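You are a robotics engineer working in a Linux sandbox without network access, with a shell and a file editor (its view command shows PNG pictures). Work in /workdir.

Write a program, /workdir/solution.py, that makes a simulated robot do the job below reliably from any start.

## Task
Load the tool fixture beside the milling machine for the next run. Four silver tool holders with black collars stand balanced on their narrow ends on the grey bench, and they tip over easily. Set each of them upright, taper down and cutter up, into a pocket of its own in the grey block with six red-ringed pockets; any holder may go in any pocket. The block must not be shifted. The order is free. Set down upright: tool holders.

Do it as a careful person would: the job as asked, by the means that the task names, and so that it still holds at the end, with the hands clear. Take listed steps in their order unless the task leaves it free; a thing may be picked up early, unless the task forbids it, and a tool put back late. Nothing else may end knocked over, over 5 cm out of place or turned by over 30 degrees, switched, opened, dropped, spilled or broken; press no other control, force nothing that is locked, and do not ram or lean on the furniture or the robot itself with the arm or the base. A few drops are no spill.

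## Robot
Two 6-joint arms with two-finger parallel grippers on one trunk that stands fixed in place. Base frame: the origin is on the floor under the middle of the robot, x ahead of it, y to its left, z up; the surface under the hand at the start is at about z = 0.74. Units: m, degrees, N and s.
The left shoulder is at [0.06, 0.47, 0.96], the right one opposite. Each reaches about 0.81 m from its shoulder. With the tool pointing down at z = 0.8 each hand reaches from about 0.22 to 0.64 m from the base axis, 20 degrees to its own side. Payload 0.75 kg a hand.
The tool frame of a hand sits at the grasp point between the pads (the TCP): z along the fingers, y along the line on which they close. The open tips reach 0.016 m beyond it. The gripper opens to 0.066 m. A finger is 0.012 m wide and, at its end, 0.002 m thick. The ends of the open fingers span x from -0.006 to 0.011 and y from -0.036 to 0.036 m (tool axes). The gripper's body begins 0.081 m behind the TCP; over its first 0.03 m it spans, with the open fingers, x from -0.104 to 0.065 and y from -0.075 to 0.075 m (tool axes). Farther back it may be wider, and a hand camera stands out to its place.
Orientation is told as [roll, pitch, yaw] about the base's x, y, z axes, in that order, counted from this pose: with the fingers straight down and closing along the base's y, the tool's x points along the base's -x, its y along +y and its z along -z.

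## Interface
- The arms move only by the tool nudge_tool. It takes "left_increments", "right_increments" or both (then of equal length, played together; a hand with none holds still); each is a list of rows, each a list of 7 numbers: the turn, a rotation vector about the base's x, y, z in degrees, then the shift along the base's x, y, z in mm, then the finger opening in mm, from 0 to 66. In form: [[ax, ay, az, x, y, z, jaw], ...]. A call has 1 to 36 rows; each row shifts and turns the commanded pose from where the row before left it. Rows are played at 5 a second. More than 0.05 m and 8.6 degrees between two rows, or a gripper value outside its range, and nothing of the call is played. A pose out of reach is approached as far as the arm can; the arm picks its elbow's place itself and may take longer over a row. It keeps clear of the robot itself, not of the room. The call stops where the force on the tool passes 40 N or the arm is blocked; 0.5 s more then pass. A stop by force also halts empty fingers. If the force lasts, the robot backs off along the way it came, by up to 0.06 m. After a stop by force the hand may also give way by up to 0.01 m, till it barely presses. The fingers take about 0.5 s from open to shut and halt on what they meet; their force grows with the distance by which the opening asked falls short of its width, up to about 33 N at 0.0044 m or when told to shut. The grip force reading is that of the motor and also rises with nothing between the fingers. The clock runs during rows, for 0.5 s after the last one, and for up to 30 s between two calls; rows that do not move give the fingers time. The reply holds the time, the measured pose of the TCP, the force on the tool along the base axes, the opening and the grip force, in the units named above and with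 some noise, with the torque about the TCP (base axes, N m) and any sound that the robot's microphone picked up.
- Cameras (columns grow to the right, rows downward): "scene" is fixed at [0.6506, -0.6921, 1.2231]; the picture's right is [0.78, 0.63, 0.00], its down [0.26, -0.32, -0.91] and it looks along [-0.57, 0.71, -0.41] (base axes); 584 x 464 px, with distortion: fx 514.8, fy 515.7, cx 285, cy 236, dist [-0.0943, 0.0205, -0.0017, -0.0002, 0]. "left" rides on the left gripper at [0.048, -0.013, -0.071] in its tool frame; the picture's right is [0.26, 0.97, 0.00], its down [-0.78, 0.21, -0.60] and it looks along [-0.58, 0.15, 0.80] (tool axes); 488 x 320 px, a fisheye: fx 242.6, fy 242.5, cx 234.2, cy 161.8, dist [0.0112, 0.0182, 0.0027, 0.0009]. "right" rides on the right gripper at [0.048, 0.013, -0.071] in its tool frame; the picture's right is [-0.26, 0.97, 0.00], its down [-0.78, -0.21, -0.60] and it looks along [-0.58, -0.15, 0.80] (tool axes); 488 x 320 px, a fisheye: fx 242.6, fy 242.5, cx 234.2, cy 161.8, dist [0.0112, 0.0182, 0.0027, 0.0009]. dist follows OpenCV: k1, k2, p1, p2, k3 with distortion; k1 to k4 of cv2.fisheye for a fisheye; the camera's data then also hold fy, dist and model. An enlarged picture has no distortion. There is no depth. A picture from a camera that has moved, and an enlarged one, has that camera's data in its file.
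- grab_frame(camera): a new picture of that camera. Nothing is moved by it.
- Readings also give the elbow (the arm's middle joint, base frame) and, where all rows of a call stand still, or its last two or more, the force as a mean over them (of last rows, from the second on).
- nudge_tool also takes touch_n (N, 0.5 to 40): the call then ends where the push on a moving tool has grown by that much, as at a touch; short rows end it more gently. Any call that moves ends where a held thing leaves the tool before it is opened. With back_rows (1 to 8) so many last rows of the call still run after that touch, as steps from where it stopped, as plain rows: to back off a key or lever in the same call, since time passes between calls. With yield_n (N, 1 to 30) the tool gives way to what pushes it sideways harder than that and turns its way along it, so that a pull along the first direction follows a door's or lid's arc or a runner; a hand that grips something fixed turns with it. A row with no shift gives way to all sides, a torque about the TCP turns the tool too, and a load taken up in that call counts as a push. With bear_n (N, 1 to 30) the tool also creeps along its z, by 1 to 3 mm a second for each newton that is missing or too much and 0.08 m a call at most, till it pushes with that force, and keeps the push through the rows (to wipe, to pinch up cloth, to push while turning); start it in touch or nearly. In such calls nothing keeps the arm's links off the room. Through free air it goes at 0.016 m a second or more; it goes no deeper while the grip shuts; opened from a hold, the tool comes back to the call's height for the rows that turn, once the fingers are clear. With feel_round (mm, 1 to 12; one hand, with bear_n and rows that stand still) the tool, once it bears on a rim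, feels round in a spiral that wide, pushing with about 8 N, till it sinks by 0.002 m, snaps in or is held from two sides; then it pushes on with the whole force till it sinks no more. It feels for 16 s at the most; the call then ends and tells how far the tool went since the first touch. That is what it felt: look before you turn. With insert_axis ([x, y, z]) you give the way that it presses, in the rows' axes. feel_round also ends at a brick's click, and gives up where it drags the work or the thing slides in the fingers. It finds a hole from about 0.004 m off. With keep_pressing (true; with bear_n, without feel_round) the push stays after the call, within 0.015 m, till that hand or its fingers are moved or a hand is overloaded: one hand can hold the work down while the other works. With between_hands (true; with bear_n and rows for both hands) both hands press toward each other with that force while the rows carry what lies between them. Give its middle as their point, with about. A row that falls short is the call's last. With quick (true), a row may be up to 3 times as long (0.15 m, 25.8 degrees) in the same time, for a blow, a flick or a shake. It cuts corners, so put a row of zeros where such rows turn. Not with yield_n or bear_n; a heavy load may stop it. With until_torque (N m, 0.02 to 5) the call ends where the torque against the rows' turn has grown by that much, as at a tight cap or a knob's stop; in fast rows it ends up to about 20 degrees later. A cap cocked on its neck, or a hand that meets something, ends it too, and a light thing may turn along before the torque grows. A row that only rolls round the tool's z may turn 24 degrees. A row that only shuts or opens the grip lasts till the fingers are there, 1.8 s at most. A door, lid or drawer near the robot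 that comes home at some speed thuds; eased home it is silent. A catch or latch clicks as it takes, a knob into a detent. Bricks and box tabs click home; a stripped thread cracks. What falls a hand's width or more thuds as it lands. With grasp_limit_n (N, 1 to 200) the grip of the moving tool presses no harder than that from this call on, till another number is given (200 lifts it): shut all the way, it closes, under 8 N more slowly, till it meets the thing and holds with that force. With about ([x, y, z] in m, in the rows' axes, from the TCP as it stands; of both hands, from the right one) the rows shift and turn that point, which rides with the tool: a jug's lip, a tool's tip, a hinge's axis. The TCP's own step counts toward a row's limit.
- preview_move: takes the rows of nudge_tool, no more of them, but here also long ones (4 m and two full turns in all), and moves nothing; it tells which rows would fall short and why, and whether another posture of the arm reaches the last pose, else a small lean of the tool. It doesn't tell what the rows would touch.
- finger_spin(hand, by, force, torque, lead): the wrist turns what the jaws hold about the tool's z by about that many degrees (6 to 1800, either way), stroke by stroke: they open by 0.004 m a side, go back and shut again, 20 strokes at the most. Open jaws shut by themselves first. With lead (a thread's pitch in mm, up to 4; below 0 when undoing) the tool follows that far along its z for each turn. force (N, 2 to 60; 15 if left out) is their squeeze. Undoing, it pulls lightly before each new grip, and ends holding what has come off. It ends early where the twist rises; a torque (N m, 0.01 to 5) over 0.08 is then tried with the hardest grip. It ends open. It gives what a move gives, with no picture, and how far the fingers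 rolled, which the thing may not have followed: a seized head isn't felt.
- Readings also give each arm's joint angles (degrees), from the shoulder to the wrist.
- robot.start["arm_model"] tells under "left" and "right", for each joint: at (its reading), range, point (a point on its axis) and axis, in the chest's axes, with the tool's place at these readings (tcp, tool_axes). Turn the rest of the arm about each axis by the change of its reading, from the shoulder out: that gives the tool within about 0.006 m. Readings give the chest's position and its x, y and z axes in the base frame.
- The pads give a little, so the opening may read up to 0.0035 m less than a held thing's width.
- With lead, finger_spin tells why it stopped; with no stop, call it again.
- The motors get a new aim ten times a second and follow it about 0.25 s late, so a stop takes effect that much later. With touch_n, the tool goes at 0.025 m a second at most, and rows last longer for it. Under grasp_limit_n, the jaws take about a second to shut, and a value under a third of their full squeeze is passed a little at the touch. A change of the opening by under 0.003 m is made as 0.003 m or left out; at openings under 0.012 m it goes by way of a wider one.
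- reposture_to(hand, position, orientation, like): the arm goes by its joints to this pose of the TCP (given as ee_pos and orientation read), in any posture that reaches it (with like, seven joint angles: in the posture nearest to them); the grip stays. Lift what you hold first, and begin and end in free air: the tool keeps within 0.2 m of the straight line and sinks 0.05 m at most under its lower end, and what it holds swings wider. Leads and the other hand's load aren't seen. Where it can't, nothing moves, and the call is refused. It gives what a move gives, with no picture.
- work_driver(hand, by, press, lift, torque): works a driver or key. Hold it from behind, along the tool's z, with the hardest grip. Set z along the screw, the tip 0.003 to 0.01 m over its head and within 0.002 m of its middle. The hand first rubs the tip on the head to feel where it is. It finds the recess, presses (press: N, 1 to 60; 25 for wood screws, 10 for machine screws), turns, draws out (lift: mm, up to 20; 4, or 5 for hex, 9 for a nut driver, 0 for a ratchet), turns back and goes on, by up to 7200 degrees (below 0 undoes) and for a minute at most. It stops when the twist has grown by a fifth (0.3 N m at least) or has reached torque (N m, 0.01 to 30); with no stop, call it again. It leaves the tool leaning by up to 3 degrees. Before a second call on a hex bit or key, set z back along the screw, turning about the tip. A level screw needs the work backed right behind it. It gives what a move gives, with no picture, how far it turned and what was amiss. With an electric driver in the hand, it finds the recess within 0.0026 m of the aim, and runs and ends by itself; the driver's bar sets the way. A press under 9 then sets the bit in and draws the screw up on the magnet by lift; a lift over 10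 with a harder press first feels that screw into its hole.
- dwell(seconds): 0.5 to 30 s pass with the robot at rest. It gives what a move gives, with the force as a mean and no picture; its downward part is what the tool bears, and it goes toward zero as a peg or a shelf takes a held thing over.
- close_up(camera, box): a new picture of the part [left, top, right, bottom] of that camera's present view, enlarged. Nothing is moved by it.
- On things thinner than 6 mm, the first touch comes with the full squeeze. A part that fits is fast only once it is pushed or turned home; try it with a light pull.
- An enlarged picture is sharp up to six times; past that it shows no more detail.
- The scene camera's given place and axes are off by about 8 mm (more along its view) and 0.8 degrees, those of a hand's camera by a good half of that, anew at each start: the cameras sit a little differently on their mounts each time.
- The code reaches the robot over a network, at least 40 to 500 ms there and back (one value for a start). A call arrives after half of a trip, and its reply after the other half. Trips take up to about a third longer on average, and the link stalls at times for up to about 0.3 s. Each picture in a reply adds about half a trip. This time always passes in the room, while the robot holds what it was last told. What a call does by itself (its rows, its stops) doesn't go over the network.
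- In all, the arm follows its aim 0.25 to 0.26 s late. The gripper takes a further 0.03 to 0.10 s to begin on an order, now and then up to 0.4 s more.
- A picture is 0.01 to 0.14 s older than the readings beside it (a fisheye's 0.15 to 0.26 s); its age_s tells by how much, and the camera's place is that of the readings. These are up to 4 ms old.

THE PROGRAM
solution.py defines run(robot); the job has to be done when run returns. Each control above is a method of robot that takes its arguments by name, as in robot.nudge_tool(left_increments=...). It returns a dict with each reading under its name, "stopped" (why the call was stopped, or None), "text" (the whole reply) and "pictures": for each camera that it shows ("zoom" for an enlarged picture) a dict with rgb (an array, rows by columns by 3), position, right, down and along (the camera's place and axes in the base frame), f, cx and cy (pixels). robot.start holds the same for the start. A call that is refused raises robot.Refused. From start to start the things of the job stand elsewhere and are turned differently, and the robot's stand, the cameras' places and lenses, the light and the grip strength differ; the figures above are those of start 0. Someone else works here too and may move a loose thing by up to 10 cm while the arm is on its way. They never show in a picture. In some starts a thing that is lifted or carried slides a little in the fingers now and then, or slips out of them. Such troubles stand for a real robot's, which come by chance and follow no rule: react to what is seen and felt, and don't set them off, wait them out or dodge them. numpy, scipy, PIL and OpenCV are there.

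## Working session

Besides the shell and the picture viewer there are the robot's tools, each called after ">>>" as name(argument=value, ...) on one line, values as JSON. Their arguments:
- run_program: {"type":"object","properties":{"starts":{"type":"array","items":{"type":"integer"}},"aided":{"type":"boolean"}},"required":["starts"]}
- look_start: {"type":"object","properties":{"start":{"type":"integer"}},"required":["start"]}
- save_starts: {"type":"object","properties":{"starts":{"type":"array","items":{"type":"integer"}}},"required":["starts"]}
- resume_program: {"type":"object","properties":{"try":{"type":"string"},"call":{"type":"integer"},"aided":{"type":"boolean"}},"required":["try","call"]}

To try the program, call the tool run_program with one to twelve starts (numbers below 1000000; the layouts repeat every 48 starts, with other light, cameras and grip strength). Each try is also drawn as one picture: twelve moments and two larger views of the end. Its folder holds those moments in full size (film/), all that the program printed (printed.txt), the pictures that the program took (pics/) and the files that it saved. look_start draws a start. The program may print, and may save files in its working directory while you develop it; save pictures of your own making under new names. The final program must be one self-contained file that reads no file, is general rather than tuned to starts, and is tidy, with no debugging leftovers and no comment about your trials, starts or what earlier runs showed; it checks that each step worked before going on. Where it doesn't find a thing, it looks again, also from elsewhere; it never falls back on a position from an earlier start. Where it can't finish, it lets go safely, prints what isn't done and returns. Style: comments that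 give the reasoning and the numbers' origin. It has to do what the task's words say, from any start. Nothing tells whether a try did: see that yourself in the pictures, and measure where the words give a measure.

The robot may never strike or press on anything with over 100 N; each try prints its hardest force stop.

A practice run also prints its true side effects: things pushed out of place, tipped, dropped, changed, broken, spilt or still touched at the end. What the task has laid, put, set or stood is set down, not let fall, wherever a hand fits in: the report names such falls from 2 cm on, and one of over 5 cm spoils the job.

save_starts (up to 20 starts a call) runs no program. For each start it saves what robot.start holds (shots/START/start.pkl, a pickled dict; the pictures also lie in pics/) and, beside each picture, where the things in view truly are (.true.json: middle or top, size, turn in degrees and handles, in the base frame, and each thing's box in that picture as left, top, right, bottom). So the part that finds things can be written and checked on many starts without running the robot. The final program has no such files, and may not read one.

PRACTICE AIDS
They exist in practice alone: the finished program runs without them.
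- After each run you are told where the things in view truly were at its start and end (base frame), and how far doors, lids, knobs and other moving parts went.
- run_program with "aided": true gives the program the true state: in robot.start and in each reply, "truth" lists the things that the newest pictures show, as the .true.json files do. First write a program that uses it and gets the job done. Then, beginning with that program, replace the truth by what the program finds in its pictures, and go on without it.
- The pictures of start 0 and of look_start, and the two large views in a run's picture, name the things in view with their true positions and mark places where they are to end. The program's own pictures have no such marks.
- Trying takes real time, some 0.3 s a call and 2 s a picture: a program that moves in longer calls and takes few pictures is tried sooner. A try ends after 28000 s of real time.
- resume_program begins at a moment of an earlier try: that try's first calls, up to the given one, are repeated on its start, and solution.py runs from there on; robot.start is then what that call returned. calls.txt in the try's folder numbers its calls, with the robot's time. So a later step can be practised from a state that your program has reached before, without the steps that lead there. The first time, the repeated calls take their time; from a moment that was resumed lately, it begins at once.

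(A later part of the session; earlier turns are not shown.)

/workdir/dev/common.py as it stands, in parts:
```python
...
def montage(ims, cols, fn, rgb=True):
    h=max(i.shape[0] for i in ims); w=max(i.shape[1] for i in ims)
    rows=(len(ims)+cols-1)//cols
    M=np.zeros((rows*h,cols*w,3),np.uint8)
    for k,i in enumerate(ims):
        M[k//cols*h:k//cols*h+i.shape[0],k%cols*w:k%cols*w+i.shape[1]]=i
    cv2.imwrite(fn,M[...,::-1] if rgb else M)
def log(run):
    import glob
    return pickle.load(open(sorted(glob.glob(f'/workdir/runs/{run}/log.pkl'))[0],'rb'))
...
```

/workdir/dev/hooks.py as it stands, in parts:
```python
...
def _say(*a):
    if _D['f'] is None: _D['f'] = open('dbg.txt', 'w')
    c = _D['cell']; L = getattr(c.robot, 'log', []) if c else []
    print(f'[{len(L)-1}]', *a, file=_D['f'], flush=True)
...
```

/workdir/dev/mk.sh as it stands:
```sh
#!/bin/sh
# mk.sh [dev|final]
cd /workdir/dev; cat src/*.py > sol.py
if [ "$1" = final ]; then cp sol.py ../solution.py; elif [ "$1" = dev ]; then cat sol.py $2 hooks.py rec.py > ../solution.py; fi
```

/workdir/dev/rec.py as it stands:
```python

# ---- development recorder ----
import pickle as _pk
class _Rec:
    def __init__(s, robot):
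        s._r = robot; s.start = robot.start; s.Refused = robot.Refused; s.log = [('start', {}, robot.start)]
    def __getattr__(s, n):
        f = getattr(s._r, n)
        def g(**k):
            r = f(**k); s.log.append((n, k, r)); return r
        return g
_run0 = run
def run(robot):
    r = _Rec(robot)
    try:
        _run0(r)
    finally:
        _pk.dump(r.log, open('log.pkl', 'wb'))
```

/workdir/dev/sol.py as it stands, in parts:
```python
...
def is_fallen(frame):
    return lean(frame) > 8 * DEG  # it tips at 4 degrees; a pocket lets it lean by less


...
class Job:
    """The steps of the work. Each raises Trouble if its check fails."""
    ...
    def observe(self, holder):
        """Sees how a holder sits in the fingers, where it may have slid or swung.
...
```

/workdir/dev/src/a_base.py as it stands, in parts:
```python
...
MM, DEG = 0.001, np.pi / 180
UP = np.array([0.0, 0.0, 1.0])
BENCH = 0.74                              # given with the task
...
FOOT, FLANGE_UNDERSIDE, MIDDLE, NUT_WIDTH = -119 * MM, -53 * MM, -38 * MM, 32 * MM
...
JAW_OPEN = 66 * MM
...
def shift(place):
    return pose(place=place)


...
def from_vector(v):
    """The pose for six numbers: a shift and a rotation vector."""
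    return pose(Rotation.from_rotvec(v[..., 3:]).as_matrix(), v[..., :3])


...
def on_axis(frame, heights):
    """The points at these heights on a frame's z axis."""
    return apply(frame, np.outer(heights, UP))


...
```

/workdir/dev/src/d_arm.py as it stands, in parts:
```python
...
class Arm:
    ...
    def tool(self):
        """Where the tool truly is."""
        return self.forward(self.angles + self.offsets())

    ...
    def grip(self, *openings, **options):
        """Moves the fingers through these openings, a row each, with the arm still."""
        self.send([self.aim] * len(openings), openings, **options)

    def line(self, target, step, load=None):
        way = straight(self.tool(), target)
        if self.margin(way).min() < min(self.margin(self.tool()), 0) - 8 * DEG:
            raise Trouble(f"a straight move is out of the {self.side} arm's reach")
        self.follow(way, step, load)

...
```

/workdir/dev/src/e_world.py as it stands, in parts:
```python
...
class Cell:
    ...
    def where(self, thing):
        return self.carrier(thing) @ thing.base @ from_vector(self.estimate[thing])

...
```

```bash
    """The steps of the work. Each raises Trouble if its check fails."""

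    def __init__(self, robot):
        self.cell, self.troubles = Cell(robot), (Trouble, robot.Refused)
        self.target = np.eye(4)         # the tool pose at which the present step aims
        self.surveyed = False
        self.findable = HOLDER_COUNT    # how many holders the last search came to
        self.searches = 0               # how many searches have been in vain

    # ------------------------------------------------------------ getting about

    def travel(self, arm, target):
        arm.follow(find_way(self.cell, arm, target), (22 if arm.load else 32) * MM)

    def look_at(self, arm, place, distance, swing, tilt):
        """A hand camera's picture of a place."""
        self.park(self.cell.other(arm))
        self.travel(arm, lookout(self.cell, arm, place, distance, swing, tilt))
        return self.cell.take(arm.side)

    def park(self, arm):
        """Takes an arm up and to its own side, out of the scene camera's line of sight."""
        eye = self.cell.overview.given_pose[:3, 3]
        sight = unit(np.append(np.mean(WORK_AREA, axis=1), BENCH - FOOT) - eye)
        places = np.array([[0.3, np.sign(arm.shoulder[1]) * y, 1.1] for y in (0.44, 0.66)])
        aside = np.linalg.norm(np.cross(places - eye, sight), axis=1)
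        place = places[np.minimum(aside, 0.12).argmax()]
        # With a holder the tool keeps its tilt, and only the wrist goes to its usual place.
        turn = turned(bearing(arm, place), attitude(arm, arm.tool())[1] if arm.load else 0.0)
        place = place + arm.lengths[2] * (UP + turn[:, 2])
        if np.linalg.norm(arm.tool()[:3, 3] - place) > 0.05:
            self.travel(arm, pose(turn, place))

    def withdraw(self, arm):
        """Opens a hand gently, and takes it back along its fingers and up over all holders."""
        def too_low():
            return OVER_ALL - gripper_corners(arm.tool(), JAW_OPEN)[:, 2].min()

        if arm.jaw < NUT_WIDTH + 5 * MM:
            arm.grip(*np.clip(arm.opening + np.array([-3, 1, 5, 13, 25, 52]) * MM, 0, JAW_RELEASE))
        arm.load = 0
        if too_low() > 5 * MM:
            with contextlib.suppress(Trouble):  # straight up is clear of a holder too
                arm.line(arm.tool() @ shift(-UP * 60 * MM), 12 * MM)
        if too_low() > 5 * MM:
            arm.line(shift(UP * (too_low() + 5 * MM)) @ arm.tool(), 20 * MM)
        if arm.opening < JAW_OPEN - 3 * MM:
            arm.grip(JAW_OPEN)

    # ------------------------------------------------------------ finding things

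    def views(self, swing):
        """Pictures of the whole bench, one by one: the scene camera's, then those of the
        free hands, beginning where the last step took place."""
        cell, last = self.cell, self.target[:2, 3]
        for arm in cell.arms.values():
            self.park(arm)
        yield cell.take("scene")
        spots = sorted(itertools.product((0.28, 0.48), (0.26, 0.04, -0.2, -0.44)),
                       key=lambda spot: np.linalg.norm(spot - last) + (spot[1] * last[1] < 0))
        for spot in [last] * bool(last.any()) + spots:
            arm = cell.arms["left" if spot[1] > 0 else "right"]
            with contextlib.suppress(Trouble):
                yield self.look_at(cell.other(arm) if arm.load else arm,
                                   np.append(spot, BENCH + 0.06), 0.3, swing, 15 * DEG)

    def locate_rack(self):
        cell = self.cell
        if not any(cell.find_rack(picture) for picture in self.views(0)):
            raise Trouble("the rack can't be found")
        cell.see(cell.enlarge(cell.rack), cell.rack)

    def survey(self):
        """Views of the rack in different postures tell each arm's errors apart."""
        cell = self.cell
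        for arm in cell.arms.values():
            cell.see(cell.take(arm.side), arm.fingers)
        self.locate_rack()
        for arm in cell.arms.values():
            for swing, tilt in np.array([(0, 15), (-40, 40), (40, 40)]) * DEG:
                with contextlib.suppress(Trouble):
                    picture = self.look_at(arm, cell.where(cell.rack)[:3, 3], 0.27, swing, tilt)
                    cell.see(picture, arm.fingers)
                    cell.review(picture)
        self.surveyed, self.findable = True, HOLDER_COUNT

    def search(self):
        """Seeks the missing holders, each time from other sides."""
        cell = self.cell
        for picture in self.views((0, 60, -60)[self.searches % 3] * DEG):
            cell.review(picture)
            if len(cell.holders) < HOLDER_COUNT and picture.camera in cell.arms:
                cell.find_strays(picture)
            if len(cell.holders) == HOLDER_COUNT:
                break
        else:
            self.searches += 1
        self.findable = len(cell.holders)

    def inspect(self, holders):
        """Looks at the rack from several sides till each of these holders has been seen.
        Those that aren't there, or don't sit right, count as seated no more."""
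        cell = self.cell
        middle = cell.where(cell.rack)[:3, 3] - UP * FLANGE_UNDERSIDE
        arm = cell.arms["left" if middle[1] > 0 else "right"]
        for swing, tilt in np.array([(0, 24), (-60, 34), (60, 34), (0, 52)]) * DEG:
            if holders:
                picture = self.look_at(arm, middle, 0.24, swing, tilt)
                if cell.see(picture, cell.rack) is False:
                    self.locate_rack()
                    raise Trouble("the rack isn't where it was")
                holders = [holder for holder in holders if not self.sits_right(picture, holder)]
        for holder in holders:
            cell.drop(holder)

    def sits_right(self, picture, holder):
        cell = self.cell
        cell.estimate.loosen(holder, sigmas(2, (2, 2, 0)))
        return (cell.see(picture, holder) and not is_fallen(cell.where(holder))
                and cell.nut(holder)[2] - cell.seats()[holder.pocket, 2] < 6 * MM)

    # ------------------------------------------------------------ handling a holder

    def pick(self, move):
        """Grips a holder by its nut, with a look at each stage of the way, and lifts it."""
        cell, (holder, arm, self.target, opening, _) = self.cell, move
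        planned = cell.where(holder)

        def grip(back):
            if holder not in cell.holders or len(cell.holders) < self.findable:
                raise Trouble("a holder isn't where it was")
            change = (cell.where(holder) - planned)[:3]
            if np.linalg.norm(change[:, 3]) > 15 * MM or np.linalg.norm(change[:, 2]) > 6 * DEG:
                raise Trouble("a holder isn't quite where it seemed to be")
            return shift(change[:, 3]) @ move.grip @ shift(-UP * back)

        cell.review(self.look_at(arm, planned[:3, 3], 0.17, *attitude(arm, move.grip)[:2]))
        if opening < JAW_OPEN:
            arm.grip(opening)
        for back, step in ((60 * MM, 20 * MM), (25 * MM, 10 * MM), (0, 7 * MM)):
            arm.follow(find_way(cell, arm, grip(back)) if back > 50 * MM
                       else straight(arm.tool(), grip(back)), step)
            cell.estimate.loosen(holder, sigmas((1, 1, 0), 0))
            if not (cell.see(cell.take(arm.side), holder) or cell.see(cell.enlarge(holder), holder)):
                cell.drop(holder)
            if arm.settle(grip(back), 1.2 * MM + back / 15) > 4 * MM + back / 15:
                raise Trouble(f"the {arm.side} hand doesn't get to its holder")
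        arm.grip(*np.minimum(np.array([54, 44, 40, 36, 32, 28, 22, 0]) * MM, opening))
        if abs(arm.opening - NUT_WIDTH + 2 * MM) > 5 * MM:  # the pads give by up to 3.5 mm
            raise Trouble("the fingers didn't close on the nut")
        frame = cell.where(holder)
        cell.hold(holder, arm, frame[:3, 3], frame[:3, 2], sigmas(1.5, (2, 2, 0)))
        self.observe(holder)
        self.lift(holder)

    def lift(self, holder):
        """Lifts a holder straight up till it clears the rack."""
        rise = HOVER - self.cell.nut(holder)[2]
        if rise > 5 * MM:
            holder.arm.line(shift(UP * rise) @ holder.arm.tool(), 12 * MM, load=1)
            self.observe(holder)

    def observe(self, holder):
        """Sees how a holder sits in the fingers, where it may have slid or swung.
        Returns what the same pictures tell of the rack, as see does."""
        cell, arm = self.cell, holder.arm
        if arm.opening < 0.5 * MM:  # the thinnest cutter reads 0.9 mm
            cell.drop(holder)
            self.target = arm.tool()
            raise Trouble("a holder has slipped out of the fingers")
        picture, before = cell.take(arm.side), cell.where(holder)
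        # It sits as before, or has slid a little, or hangs from the pads at any angle.
        hanging = apply(arm.tool(), GRIP_POINT[None])[0] - UP * (40 if arm.opening < NUT_WIDTH / 2 else 5) * MM
        guesses = [(before[:3, 3], before[:3, 2], 8)] + [
            (hanging, share * before[:3, 2] + (1 - share) * UP, 12) for share in (0, 0.35, 0.65)]
        cell.estimate.loosen(holder, sigmas((0.7, 0.2, 0.7), (0.2, 0.7, 0)))
        while not (cell.see(picture, holder) or cell.see(cell.enlarge(holder), holder)):
            if not guesses:
                cell.put(holder, before, sigmas(3, (3, 3, 0)), arm)
                raise Trouble("the holder can't be seen in the fingers")
            nut, axis, loose = guesses.pop(0)
            cell.hold(holder, arm, nut, axis, sigmas((loose, 1, loose), (2, loose, 0)))
        enlarged = cell.enlarge(holder)
        verdicts = [cell.see(picture, cell.rack), cell.see(enlarged, cell.rack)]
        cell.see(enlarged, holder)
        return any(verdicts) or (False if False in verdicts else None)

    def straighten(self, holder):
        """Lets a holder swing down between the pads by easing the grip step by step.

        Its weight turns it from about 20 N down; at 8 N it hangs within 20 degrees of
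        upright, and it would slide through only under 5 N."""
        cell, arm = self.cell, holder.arm
        self.lift(holder)
        self.target = swing_pose(cell, holder)
        self.travel(arm, self.target)
        try:
            for squeeze in (17, 14, 11, 9, 8):
                arm.grip(0, 0, 0, grasp_limit_n=squeeze)
        finally:
            arm.grip(0, 0, grasp_limit_n=200)
        self.observe(holder)

    def place(self, holder, wanted=None):
        """Carries a holder to a pocket or a place on the bench, and sets it down there."""
        cell, arm = self.cell, holder.arm
        site, heading = best_site(cell, holder, wanted)
        if site is None:
            self.straighten(holder)
            site, heading = best_site(cell, holder, wanted)
        if site is None:
            raise Trouble(f"the {arm.side} arm reaches no place for its holder")
        pocket = cell.pocket_at(site)

        def resting():
            return pose(spin(2, heading), site if pocket is None else cell.seats()[pocket])

        def over(height):
            return shift(UP * height) @ resting() @ inverse(cell.where(holder)) @ arm.tool()

        def foot():
            """Where the holder's foot is, from where it is to rest."""
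            return (on_axis(cell.where(holder), [FOOT]) - on_axis(resting(), [FOOT]))[0]

        self.target, hover = over(0), HOVER - site[2]
        if np.linalg.norm(foot()[:2]) > 12 * MM or resting()[:3, 1] @ arm.tool()[:3, 1] < 0.99:
            self.lift(holder)
            self.travel(arm, over(hover))
        # The play in a pocket shrinks from 11 mm at the pull stud to 1 mm at the flange.
        for height, within in ((hover, 3 * MM), (40 * MM, 2 * MM), (14 * MM, 1.2 * MM)):
            if foot()[2] > height - 10 * MM:
                if height < hover:
                    arm.line(over(height), 8 * MM)
                if self.observe(holder) is False and not cell.see(cell.enlarge(cell.rack), cell.rack):
                    self.lift(holder)
                    self.locate_rack()
                    raise Trouble("the rack isn't where it was")
                if arm.settle(over(height), within) > within + 4 * MM:
                    self.lift(holder)
                    raise Trouble("a holder doesn't get to its place")
        for depth in np.array([1, 2, 3]) * MM:
            arm.line(over(0), 4 * MM)
            arm.line(over(-depth), 4 * MM, load=0)
            self.observe(holder)
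            # On the bench it tips at 4 degrees: a foot of radius 5.5 mm, the weight 80 mm up.
            if foot()[2] < depth + 1 * MM and lean(cell.where(holder)) < (2 if pocket is None else 5) * DEG:
                break
            if pocket is None:
                site = site + foot() * [1, 1, 0]
        else:
            self.lift(holder)
            raise Trouble("a holder doesn't come to rest upright")
        arm.grip(*np.clip(arm.opening + np.array([-3, 1, 5, 13, 25, 52]) * MM, 0, JAW_RELEASE))
        cell.put(holder, resting(), sigmas(2, (1.5, 1.5, 0)) if pocket is not None else STANDING / 2, pocket=pocket)
        self.withdraw(arm)
        if pocket is None:
            cell.review(cell.take(arm.side))
        elif not self.sits_right(cell.take(arm.side), holder):
            self.inspect([holder])

    # ------------------------------------------------------------ the whole

    def advance(self):
        """Takes the next step from whatever state things are in; False if there is none."""
        cell = self.cell
        for arm in cell.arms.values():
            holder = cell.held_by(arm)
            if holder:
                arm.grip(0, 0, grasp_limit_n=200)
                self.observe(holder)
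                self.place(holder)
                return True
            self.withdraw(arm)
        if not self.surveyed:
            self.survey()
        if len(cell.holders) < self.findable:
            self.search()
        move = next_move(cell)
        if move:
            self.pick(move)
            self.place(move.holder, move.site)
            return True
        self.inspect([holder for holder in cell.holders if holder.pocket is not None])
        self.findable = HOLDER_COUNT
        return len(cell.holders) < HOLDER_COUNT and self.searches < 3

    def work(self):
        for _ in range(MOST_STEPS):
            try:
                if not self.advance():
                    break
            except self.troubles as trouble:
                print(f"Going on in another way: {trouble}.")
                self.cell.failures.append(self.target)

    def finish(self):
        """Sets down what is still held, clears the hands, and tells what isn't done."""
        cell = self.cell
        for arm in cell.arms.values():
            holder = cell.held_by(arm)
            if holder:
                balls = balls_of(cell.where(holder))
                ground = BENCH + RACK_HEIGHT * (cell.beside_rack(balls[:, :3]) < balls[:, 3])
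                with contextlib.suppress(*self.troubles):
                    arm.line(shift(-UP * (balls[:, 2] - balls[:, 3] - ground).min()) @ arm.tool(), 6 * MM)
                cell.drop(holder)
            with contextlib.suppress(*self.troubles):
                self.withdraw(arm)
                self.park(arm)
        missing = HOLDER_COUNT - sum(holder.pocket is not None for holder in cell.holders)
        print(f"Not done: {missing} of the {HOLDER_COUNT} holders aren't in a pocket." if missing
              else "All holders sit upright in their pockets.")


def run(robot):
    job = Job(robot)
    try:
        job.work()
    finally:
        job.finish()
E
python3 - <<'E'
from ed import F
F('a').r("import functools\n","import collections\nimport contextlib\nimport functools\n")
F('hooks.py').cut("@_wrap(Job, 'pick')","_T0 =",'''@_wrap(Job, 'pick')
def _(old, s, m):
    _say(f'PICK h{s.cell.holders.index(m.holder)} {m.arm.side} swing/tilt/roll {np.array(attitude(m.arm,m.grip))/DEG} open {m.opening/MM:.0f} at {s.cell.nut(m.holder)/MM} lean {lean(s.cell.where(m.holder))/DEG:.0f}'); return old(s, m)
_bs = best_site
def best_site(c, h, w):
    r = _bs(c, h, w); _say('SITE', r[0] is not None and (r[0] / MM, c.pocket_at(r[0]), round(r[1] / DEG)), 'wanted' if r[0] is w else 'OTHER'); return r
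for _n in ('search', 'straighten', 'inspect', 'locate_rack', 'finish'):
    _wrap(Job, _n)(lambda old, *a, _n=_n: (_say(_n.upper(), 'cpu', round(_time.process_time())), old(*a))[1])
@_wrap(Cell, 'admit')
def _(old, s, p, fr, sg):
    r = old(s, p, fr, sg)
    for h in r: _say('ADMIT', s.nut(h) / MM, 'lean', round(lean(s.where(h)) / DEG))
    return r
@_wrap(Cell, 'drop')
def _(old, s, h): _say('DROP', s.nut(h) / MM); old(s, h)
''').r("things=[x and (x.base.copy(), x.arm and x.arm.side) for x in things])","things=[x and (x.base.copy(), x.arm and x.arm.side, x.pocket) for x in things], span=list(c.bench_span))")
F('common.py').r("if x: t.base,t.arm=x[0],c.arms.get(x[1])","if x: t.base,t.arm,t.pocket=x[0],c.arms.get(x[1]),(x[2] if len(x)>2 else None)").r("    for s,a in c.arms.items(): a.angles","    c.bench_span=d.get('span',c.bench_span)\n    for s,a in c.arms.items(): a.angles")
F('p1.py').r("c.bench_edge=max(c.bench_edge,x['centre'][0])","c.bench_span=[min(c.bench_span[0],x['centre'][0]),max(c.bench_span[1],x['centre'][0])]").r("f'{a.side[0]} t{t/DEG:.0f} {s1/DEG:.0f} p{g}' for h,a,t,s1,g in m","f'{x.arm.side[0]}{attitude(x.arm,x.grip)[1]/DEG:.0f} p{c.pocket_at(x.site)}' for x in m").r("c.find_rack(c.overview);","ok=c.find_rack(c.overview); ok or print('NORACK');").r("' | '","'|'")
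E
./mk.sh; python3 p1.py
```

```text
   nudge_tool 111.2 [0.2413, 0.0696, 0.9139] 0.0009 19.9 []
   dwell 112.8 [0.2415, 0.0695, 0.9137] 0.0009 19.8 []
   dwell 114.5 [0.2415, 0.0696, 0.9137] 0.0009 20.3 []
   nudge_tool 213.4 [0.4573, 0.1963, 0.9189] 0.0 26.3 ['heard: thud']
   dwell 215.1 [0.4573, 0.1963, 0.9189] 0.0 25.9 []
   dwell 216.7 [0.4572, 0.1964, 0.9189] 0.0 25.7 []
   nudge_tool 214.9 [0.4152, -0.4706, 0.908] 0.0094 26.2 []
   dwell 217.3 [0.415, -0.4706, 0.9076] 0.0094 25.4 []
   dwell 219.7 [0.4149, -0.4707, 0.9077] 0.0094 25.9 []
   nudge_tool 83.1 [0.3371, 0.0575, 0.9354] 0.0 18.5 []
   dwell 85.2 [0.3371, 0.0574, 0.9354] 0.0 17.8 []
   dwell 87.3 [0.3371, 0.0574, 0.9353] 0.0 18.6 []
0 4 r34 p4|r12 p0|l34 p5|l34 p2 2.8
1 4 r12 p1|r34 p2|r34 p5|l34 p3 2.6
2 4 r12 p3|r24 p0|l44 p5|l34 p2 2.9
3 4 r44 p4|r12 p0|l34 p5|r34 p2 2.7
4 4 r24 p0|r34 p2|l52 p3|l34 p5 2.7
5 4 r12 p3|l34 p1|l34 p5|l24 p2 2.9
6 4 r44 p2|r34 p5|l34 p0|r12 p3 3.0
7 4 r44 p3|r12 p2|r34 p0|l34 p5 2.9
8 4 r24 p3|r52 p1|l44 p2|l44 p5 2.8
9 4 r24 p3|r34 p0|r34 p4|r12 p2 2.8
10 4 r34 p5|r12 p3|l34 p0|l44 p2 3.0
11 4 l34 p1|r12 p5|l24 p0|l12 p3 2.9
12 4 r12 p3|r34 p4|r12 p2|r52 p0 2.9
13 4 r12 p4|r34 p3|l52 p1|l44 p2 2.9
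14 4 l34 p0|r34 p1|r12 p5|l34 p3 2.8
15 4 l44 p0|r44 p1|r12 p5|l34 p3 2.7
16 4 r12 p4|r34 p3|l34 p2|r34 p0 2.7
17 4 l44 p5|r34 p4|r12 p0|l34 p2 2.9
18 4 r12 p3|r34 p0|l24 p5|l34 p2 2.8
19 4 r24 p4|r34 p3|r24 p0|l44 p2 2.9
20 4 r12 p3|r24 p0|r34 p1|l66 p5 2.7
21 4 r12 p3|r34 p0|l34 p5|l34 p2 2.7
22 4 r24 p3|r24 p0|l34 p5|l24 p2 2.3
23 4 r34 p5|l52 p1|l52 p0|r12 p3 2.7
24 4 r34 p2|r34 p5|l66 p0|r12 p3 2.8
25 4 r12 p4|r44 p3|r34 p0|l44 p2 2.7
26 4 r24 p5|r12 p3|l44 p2|l34 p0 2.7
27 4 r44 p1|l44 p4|r12 p5|l34 p3 3.1
28 4 r52 p1|r24 p2|r12 p5|l44 p3 2.9
29 5 r24 p3|r34 p0|l24 pNone|r24 p1|r66 p5 2.8
30 4 l34 p0|r24 p1|r12 p5|l34 p3 2.7
31 4 l34 p5|r34 p4|r12 p0|l34 p2 2.9
32 4 r44 p2|r34 p5|l52 p0|r12 p3 2.9
33 4 l34 p1|r12 p5|l24 p0|l34 p3 2.7
34 4 r44 p2|r12 p4|r44 p3|l44 p0 2.8
35 4 r34 p5|l34 p1|l34 p0|r12 p3 2.7
```

```bash
cd /workdir/dev; cat > exp5.py <<'E'

_X = dict(n=0, rng=None, most=2)
_pick0 = Job.pick
def _pick(self, m):
    cell=self.cell; standing = not is_fallen(cell.where(m.holder)) and m.holder.pocket is None
    _pick0(self, m)
    if _X['rng'] is None: _X['rng'] = np.random.default_rng(int(abs(cell.robot.start['left_ee_pos'][0])*1e4)+int(cell.overview.focal[0]*10))
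    rng=_X['rng']; arm=m.arm
    if standing and _X['n'] < _X['most'] and not _X.get('skip'):
        _X['n'] += 1; _X['skip']=True
        foot=on_axis(cell.where(m.holder),[FOOT])[0]; a=rng.random()*2*np.pi; h=rng.uniform(0.01,0.05)
        T=shift([foot[0],foot[1],BENCH+h])@from_vector(np.array([0,0,0,np.cos(a)*0.11,np.sin(a)*0.11,0]))@shift(-foot)
        arm.line(T@arm.tool(),12*MM); _say('TOPPLE',round(a/DEG-90),round(h/MM))
        arm.grip(JAW_OPEN,JAW_OPEN); arm.line(shift(UP*0.06)@arm.tool(),20*MM,load=0); arm.grip(0,0,0); self.observe(m.holder)
    elif standing or 1: _X['skip']=False
Job.pick=_pick
E
./mk.sh dev exp5.py
cat > brief.sh <<'E'
#!/bin/sh
for d in "$@"; do for r in /workdir/runs/$d; do echo "== $(basename $r)"; grep -E "^\[[0-9]+\] (PICK|SITE|TROUBLE|TOPPLE|SLIP|ADMIT|DROP|SEARCH|STRAIGHTEN|INSPECT|LOCATE|FINISH|cpu|Trace)|Error" $r/dbg.txt | sed -E 's/\.[0-9]( |\])/\1/g; s/\. / /g; s/\.\]/]/g; s/ +/ /g; s/\[ /[/g; s|swing/tilt/roll ||; s/ cpu [0-9]+$//' | awk '/PICK/{p=1} p' | cut -c1-130 | tr '\n' ';' | sed 's/;\(\[[0-9]*\] PICK\)/\n\1/g'; echo; done; done
E
chmod +x brief.sh
```

```text
(no output)
```

>>> run_program(starts=[3,5,8,10], aided=true)

```text
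start 3: the program ran to its end; ended at 599 s after 301 calls; force stops 3, the hardest at 40 N; side effects: holder tipped; holder was dropped, not set down; picture: runs/012_start3/film.png
truly, at the start (base frame, m): tool holder middle [0.385, 0.095, 0.821], turned -36.0 degrees; tool holder rack middle [0.305, -0.154, 0.775], turned 14.0 degrees; tool holder middle [0.341, -0.34, 0.821], turned -119.0 degrees; tool holder middle [0.225, 0.11, 0.821], turned 154.0 degrees; tool holder middle [0.343, 0.296, 0.821], turned -117.0 degrees; aluminium blank middle [0.6, -0.503, 0.758], turned -90.0 degrees; vice jaw middle [0.404, -0.73, 0.806], slid to 0.0 (shut 0.0, open 0.008); vice screw middle [0.428, -0.73, 0.789], turned to -0.0 degrees (shut 0.0, open -720.0); parts tray middle [0.6, -0.56, 0.751], turned -90.0 degrees; aluminium blank middle [0.6, -0.615, 0.758], turned -89.0 degrees; fixture pallet middle [0.37, -0.73, 0.774], turned -90.0 degrees
truly, at the end (base frame, m): tool holder middle [0.254, -0.094, 0.825], turned -18.0 degrees; tool holder rack middle [0.305, -0.154, 0.775], turned 14.0 degrees; tool holder middle [0.356, -0.213, 0.825], turned -103.0 degrees; tool holder middle [0.233, 0.09, 0.763], turned -125.0 degrees; tool holder middle [0.322, -0.078, 0.825], turned -92.0 degrees; vice jaw middle [0.404, -0.73, 0.806], slid to 0.0 (shut 0.0, open 0.008); vice screw middle [0.428, -0.73, 0.789], turned to -0.0 degrees (shut 0.0, open -720.0); fixture pallet middle [0.37, -0.73, 0.774], turned -90.0 degrees
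truly, parts that move: vice jaw slides from 0 (shut) to 8 (open) mm: 0 at the start, 0 to 0 on the way, 0 at the end; vice screw turns from 0 (shut) to -720 (open) degrees: -0 at the start, -0 to -0 on the way, -0 at the end
Going on in another way: a holder has slipped out of the fingers.
Going on in another way: the right arm was stopped: stopped in row 10 (right hand): the held thing left the tool; the commanded pose is now the measured one.
Going on in another way: a holder has slipped out of the fingers.
Going on in another way: the left arm was stopped: stopped in row 3 (left hand): the force on the tool passed its limit at 40 N (the readings are from after the stop); the commanded pose is now the measured one.
Going on in another way: the left arm was stopped: stopped in row 4 (left hand): the force on the tool passed its limit at 40 N (the readings are from after the stop); the commanded pose is now the measured one.
Going on in another way: the left arm was stopped: stopped in row 4 (left hand): the force on the tool passed its limit at 40 N (the readings are from after the stop); the commanded pose is now the measured one.
Not done: 1 of the 4 holders aren't in a pocket.

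start 5: the program ran to its end; ended at 577 s after 234 calls; force stops 0; side effects: holder tipped; holder was dropped, not set down; picture: runs/012_start5/film.png
truly, at the start (base frame, m): tool holder middle [0.369, 0.129, 0.821], turned 96.0 degrees; tool holder rack middle [0.316, -0.115, 0.775], turned -4.0 degrees; tool holder middle [0.322, -0.325, 0.821], turned -77.0 degrees; tool holder middle [0.247, 0.172, 0.821], turned 19.0 degrees; tool holder middle [0.382, 0.268, 0.821], turned 112.0 degrees
truly, at the end (base frame, m): tool holder middle [0.286, -0.043, 0.825], turned 88.0 degrees; tool holder rack middle [0.316, -0.115, 0.775], turned -4.0 degrees; tool holder middle [0.346, -0.187, 0.825], turned -32.0 degrees; tool holder middle [0.272, 0.04, 0.763], turned -62.0 degrees; tool holder middle [0.281, -0.113, 0.825], turned 115.0 degrees; vice jaw middle [0.354, -0.68, 0.806], slid to 0.0 (shut 0.0, open 0.008); fixture pallet middle [0.594, 0.589, 1.309], turned -90.0 degrees; vice screw middle [0.377, -0.68, 0.789], turned to -0.0 degrees (shut 0.0, open -720.0); fixture pallet middle [0.32, -0.68, 0.774], turned -90.0 degrees; aluminium blank middle [0.594, 0.589, 1.351], turned -90.0 degrees; aluminium blank middle [0.55, -0.453, 0.758], turned -91.0 degrees; vice screw middle [0.652, 0.589, 1.323], turned to -633.0 degrees (shut 0.0, open -720.0); aluminium blank middle [0.55, -0.565, 0.758], turned -89.0 degrees; parts tray middle [0.55, -0.51, 0.751], turned -90.0 degrees
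truly, parts that move: vice screw turns from 0 (shut) to -720 (open) degrees: -633 at the start, -633 to -0 on the way, -633 at the end; vice jaw slides from 0 (shut) to 8 (open) mm: 0 at the start, 0 to 0 on the way, 0 at the end; vice screw turns from 0 (shut) to -720 (open) degrees: -0 at the start, -0 to -0 on the way, -0 at the end; vice screw turns from 0 (shut) to -720 (open) degrees: -633 at the start, -633 to -633 on the way, -633 at the end; rack clear button slides from 0 (shut) to 3 (open) mm: -0 at the start, -0 to -0 on the way, -0 at the end; rack count button slides from 0 (shut) to 3 (open) mm: -0 at the start, -0 to -0 on the way, -0 at the end
Going on in another way: a holder has slipped out of the fingers.
Going on in another way: a holder has slipped out of the fingers.
Going on in another way: a holder isn't where it was.
Going on in another way: a holder isn't where it was.
Not done: 1 of the 4 holders aren't in a pocket.

start 8: the program ran to its end; ended at 505 s after 259 calls; force stops 1, the hardest at 40 N; side effects: holder tipped; holder was dropped, not set down; picture: runs/012_start8/film.png
truly, at the start (base frame, m): tool holder middle [0.446, 0.106, 0.821], turned -87.0 degrees; tool holder rack middle [0.368, -0.155, 0.775], turned 45.0 degrees; tool holder middle [0.394, -0.363, 0.821], turned 136.0 degrees; tool holder middle [0.278, 0.208, 0.821], turned 143.0 degrees; tool holder middle [0.477, 0.267, 0.821], turned -89.0 degrees; aluminium blank middle [0.6, -0.453, 0.758], turned -91.0 degrees
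truly, at the end (base frame, m): tool holder middle [0.344, -0.081, 0.825], turned -106.0 degrees; tool holder rack middle [0.368, -0.155, 0.775], turned 45.0 degrees; tool holder middle [0.392, -0.229, 0.825], turned 25.0 degrees; tool holder middle [0.294, -0.13, 0.825], turned -165.0 degrees; tool holder middle [0.593, 0.211, 0.763], turned -118.0 degrees; vice jaw middle [0.404, -0.68, 0.806], slid to 0.0 (shut 0.0, open 0.008); vice screw middle [0.427, -0.68, 0.789], turned to -0.0 degrees (shut 0.0, open -720.0); fixture pallet middle [0.37, -0.68, 0.774], turned -90.0 degrees; hand brush middle [0.252, -0.875, 0.779], turned -90.0 degrees; sanding block middle [0.45, -0.86, 0.755], turned -78.0 degrees; fixture pallet middle [0.644, 0.589, 1.309], turned -90.0 degrees
truly, parts that move: vice jaw slides from 0 (shut) to 8 (open) mm: 0 at the start, 0 to 0 on the way, 0 at the end; vice screw turns from 0 (shut) to -720 (open) degrees: -0 at the start, -0 to -0 on the way, -0 at the end; rack clear button slides from 0 (shut) to 3 (open) mm: -0 at the start, -0 to -0 on the way, -0 at the end; rack count button slides from 0 (shut) to 3 (open) mm: -0 at the start, -0 to -0 on the way, -0 at the end
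Going on in another way: a holder has slipped out of the fingers.
Going on in another way: the right arm was stopped: stopped in row 3 (right hand): the force on the tool passed its limit at 40 N (the readings are from after the stop); the commanded pose is now the measured one.
Going on in another way: the right hand doesn't get to its holder.
Going on in another way: a holder isn't where it was.
Going on in another way: the right hand doesn't get to its holder.
Going on in another way: a holder has slipped out of the fingers.
Not done: 1 of the 4 holders aren't in a pocket.

start 10: the program ran to its end; ended at 357 s after 185 calls; force stops 0; side effects: holder tipped; holder was dropped, not set down; picture: runs/012_start10/film.png
truly, at the start (base frame, m): tool holder middle [0.447, 0.21, 0.821], turned -138.0 degrees; tool holder rack middle [0.386, -0.106, 0.775], turned -73.0 degrees; tool holder middle [0.347, -0.3, 0.821], turned -53.0 degrees; tool holder middle [0.245, 0.177, 0.821], turned 54.0 degrees; tool holder middle [0.321, 0.096, 0.821], turned 161.0 degrees
truly, at the end (base frame, m): tool holder middle [0.447, 0.21, 0.821], turned -138.0 degrees; tool holder rack middle [0.386, -0.106, 0.775], turned -73.0 degrees; tool holder middle [0.464, -0.119, 0.825], turned -84.0 degrees; tool holder middle [0.309, -0.093, 0.825], turned -84.0 degrees; tool holder middle [0.393, 0.198, 0.763], turned 142.0 degrees; vice jaw middle [0.404, -0.73, 0.806], slid to 0.0 (shut 0.0, open 0.008); vice screw middle [0.427, -0.73, 0.789], turned to -0.0 degrees (shut 0.0, open -720.0); fixture pallet middle [0.37, -0.73, 0.774], turned -90.0 degrees
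truly, parts that move: vice jaw slides from 0 (shut) to 8 (open) mm: 0 at the start, 0 to 0 on the way, 0 at the end; vice screw turns from 0 (shut) to -720 (open) degrees: -0 at the start, -0 to -0 on the way, -0 at the end; rack clear button slides from 0 (shut) to 3 (open) mm: -0 at the start, -0 to -0 on the way, -0 at the end
Going on in another way: a holder has slipped out of the fingers.
Going on in another way: the right arm was stopped: stopped in row 9 (right hand): the held thing left the tool; the commanded pose is now the measured one.
Going on in another way: a holder has slipped out of the fingers.
Not done: 2 of the 4 holders aren't in a pocket.
```

```bash
cd /workdir/dev; ./brief.sh '012*'
```

```text
== 012_start10
[21] PICK h1 right [9 34 0 ] open 66 at [320 92 859 ] lean 0;[39] TOPPLE 56 17;[42] DROP [331 105 945];[42] TROUBLE a holder has slipped out of the fingers;[44] SEARCH;[48] ADMIT [415 225 758] lean 97
[48] PICK h0 right [0 12 0] open 66 at [343 -304 858] lean 0;[61] TROUBLE the right arm was stopped: stopped in row 9 (right hand): the held thing left the tool; the commanded pose is now the;[67] SITE (array([341 , -305.4, 859 ]), None, 30) OTHER
[80] PICK h0 right [49 24 0 ] open 66 at [340 -305 859 ] lean 0;[94] SITE (array([461.6, -123.2, 862]), 5, 41) wanted
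[114] PICK h2 left [-39 34 0 ] open 66 at [245 174 859] lean 0;[131] TOPPLE 3 22;[134] DROP [265 172 943];[134] TROUBLE a holder has slipped out of the fingers;[136] SEARCH;[140] ADMIT [363 247 755] lean 97
[140] PICK h3 left [70 14 0 ] open 41 at [363 247 755] lean 97;[159] SITE (array([307.5, -96.7, 863]), 0, -96) OTHER;[181] INSPECT;[184] FINISH;[185] cpu 89 clock 357.0;
== 012_start3
[19] PICK h1 right [19 44 0 ] open 66 at [384 98 858] lean 0;[37] TOPPLE -73 44;[40] DROP [395 88 969];[40] TROUBLE a holder has slipped out of the fingers;[42] SEARCH;[46] ADMIT [429 -15 760] lean 90
[46] PICK h1 right [-29 34 0 ] open 66 at [223 113 859 ] lean 0;[61] TROUBLE the right arm was stopped: stopped in row 10 (right hand): the held thing left the tool; the commanded pose is now th;[66] SITE (array([220.9, 105.8, 859 ]), None, 45) OTHER
[74] PICK h0 right [0 12 0] open 66 at [342 -337 859] lean 0;[88] SITE (array([356.4, -210.2, 863]), 3, 41) wanted
[106] PICK h1 left [39 34 0 ] open 66 at [219 105 858] lean 0;[124] TOPPLE 146 26;[127] DROP [206 112 944];[127] TROUBLE a holder has slipped out of the fingers;[129] SEARCH;[131] DROP [337 300 859 ];[133] ADMIT [480 397 752] lean 89
[150] PICK h2 left [-156 -18 0] open 52 at [467 392 761] lean 90;[167] SITE False wanted;[167] STRAIGHTEN;[178] SITE (array([320.1, -73.6, 863]), 5, -34) OTHER
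[198] PICK h1 left [163 -18 8 ] open 52 at [427 -13 763] lean 90;[218] SITE (array([340., 280., 859]), None, -114) OTHER;[219] TROUBLE the left arm was stopped: stopped in row 3 (left hand): the force on the tool passed its limit at 40 N (the readings;[222] SITE (array([250., 280., 859]), None, 45) OTHER;[223] TROUBLE the left arm was stopped: stopped in row 4 (left hand): the force on the tool passed its limit at 40 N (the readings;[226] SITE (array([400., 220., 859]), None, -126) OTHER;[227] TROUBLE the left arm was stopped: stopped in row 4 (left hand): the force on the tool passed its limit at 40 N (the readings;[230] SITE (array([340., 280., 859]), None, 66) OTHER
[254] PICK h1 left [-49 34 0 ] open 66 at [339 279 859 ] lean 0;[270] SITE (array([252.2, -92.1, 863]), 2, -21) wanted;[291] INSPECT;[294] SEARCH;[298] ADMIT [197 119 758 ] lean 90;[298] INSPECT;[300] FINISH;[301] cpu 185 clock 599.1;
== 012_start5
[21] PICK h0 right [0 12 0] open 66 at [325 -321 859] lean 0;[36] TOPPLE 5 13;[39] DROP [342 -322 934];[39] TROUBLE a holder has slipped out of the fingers;[42] SEARCH;[46] ADMIT [486 -333 757] lean 94
[46] PICK h3 right [-22 -2 0 ] open 52 at [486 -333 757] lean 94;[64] SITE (array([349.9, -182.9, 862]), 3, 45) OTHER
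[82] PICK h1 left [49 34 -0 ] open 66 at [245 176 859 ] lean 0;[98] TOPPLE 214 25;[101] DROP [235 166 946];[101] TROUBLE a holder has slipped out of the fingers;[103] SEARCH;[107] ADMIT [612 -380 753 ] lean 107
[107] PICK h3 right [-61 -2 7] open 52 at [612 -380 753 ] lean 107;[110] DROP [612 -380 753 ];[111] TROUBLE a holder isn't where it was;[112] SEARCH
[133] PICK h1 left [-39 34 0 ] open 66 at [379 274 858] lean 0;[147] SITE (array([283.8, -108.4, 862]), 1, -69) wanted
[165] PICK h0 left [-29 24 0 ] open 66 at [368 135 858] lean 0;[181] SITE (array([288.2, -38.4, 862]), 2, -86) wanted;[200] INSPECT;[203] SEARCH;[213] ADMIT [382 53 755] lean 107
[213] PICK h3 left [129 -34 0 ] open 52 at [382 53 755] lean 107;[216] DROP [382 53 755];[217] TROUBLE a holder isn't where it was;[218] SEARCH;[230] ADMIT [390 3 784] lean 127;[230] INSPECT;[233] FINISH;[234] cpu 229 clock 577.2;
== 012_start8
[21] PICK h0 right [-29 12 0 ] open 66 at [392 -362 859 ] lean 0;[37] TOPPLE -60 23;[40] DROP [399 -376 945];[40] TROUBLE a holder has slipped out of the fingers;[42] SEARCH;[46] ADMIT [500 -485 764] lean 87
[46] PICK h3 right [-51 -18 0 ] open 52 at [500 -485 764] lean 87;[58] TROUBLE the right arm was stopped: stopped in row 3 (right hand): the force on the tool passed its limit at 40 N (the reading
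[61] PICK h3 right [-50 22 0 ] open 52 at [498 -485 764] lean 88;[73] TROUBLE the right hand doesn't get to its holder
[76] PICK h3 right [128 14 0 ] open 52 at [499 -484 764] lean 87;[83] DROP [499 -483 764];[83] TROUBLE a holder isn't where it was;[86] SEARCH;[91] ADMIT [498 -488 758] lean 97
[91] PICK h3 right [-51 -34 0 ] open 52 at [498 -488 758] lean 97;[103] TROUBLE the right hand doesn't get to its holder
[106] PICK h3 right [127 -10 0 ] open 52 at [499 -488 756] lean 98;[123] SITE False wanted;[123] STRAIGHTEN;[134] SITE (array([390.5, -228.4, 863]), 0, 36) OTHER
[154] PICK h1 left [-29 52 0 ] open 66 at [474 271 859 ] lean 0;[173] TOPPLE -31 12;[176] DROP [488 257 937];[176] TROUBLE a holder has slipped out of the fingers;[179] SEARCH;[183] ADMIT [629 195 753] lean 105
[183] PICK h1 left [-49 44 0 ] open 66 at [276 209 859] lean 0;[198] SITE (array([292.4, -129.8, 863]), 2, -49) wanted
[219] PICK h0 left [-39 44 0 ] open 66 at [444 106 859] lean 0;[236] SITE (array([342.3, -80.5, 863]), 5, -103) wanted;[255] INSPECT;[258] FINISH;[259] cpu 80 clock 504.6;
```

```bash
cd /workdir/dev; cat > pic.py <<'E'
from common import *; import sys
ims=[]
for a in sys.argv[1:]:
    run,calls=a.split(':'); L=log(run)
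    for c in calls.split(','):
        c=int(c)
        while not L[c][2].get('pictures'): c-=1
        p=list(L[c][2]['pictures'].values())[-1]; im=(255*(np.array(p['rgb'])/255.)**0.75).astype(np.uint8); k=min(488/im.shape[1],330/im.shape[0]); im=cv2.resize(im,None,fx=k,fy=k); cv2.putText(im,f'{run[4:]}:{c}',(3,14),0,0.5,(255,255,0)); ims.append(im)
montage(ims,3,'a.png')
E
python3 pic.py 012_start5:107,213,216 012_start3:46,298 012_start10:48,184 012_start8:183,57
```

```text
(no output)
```

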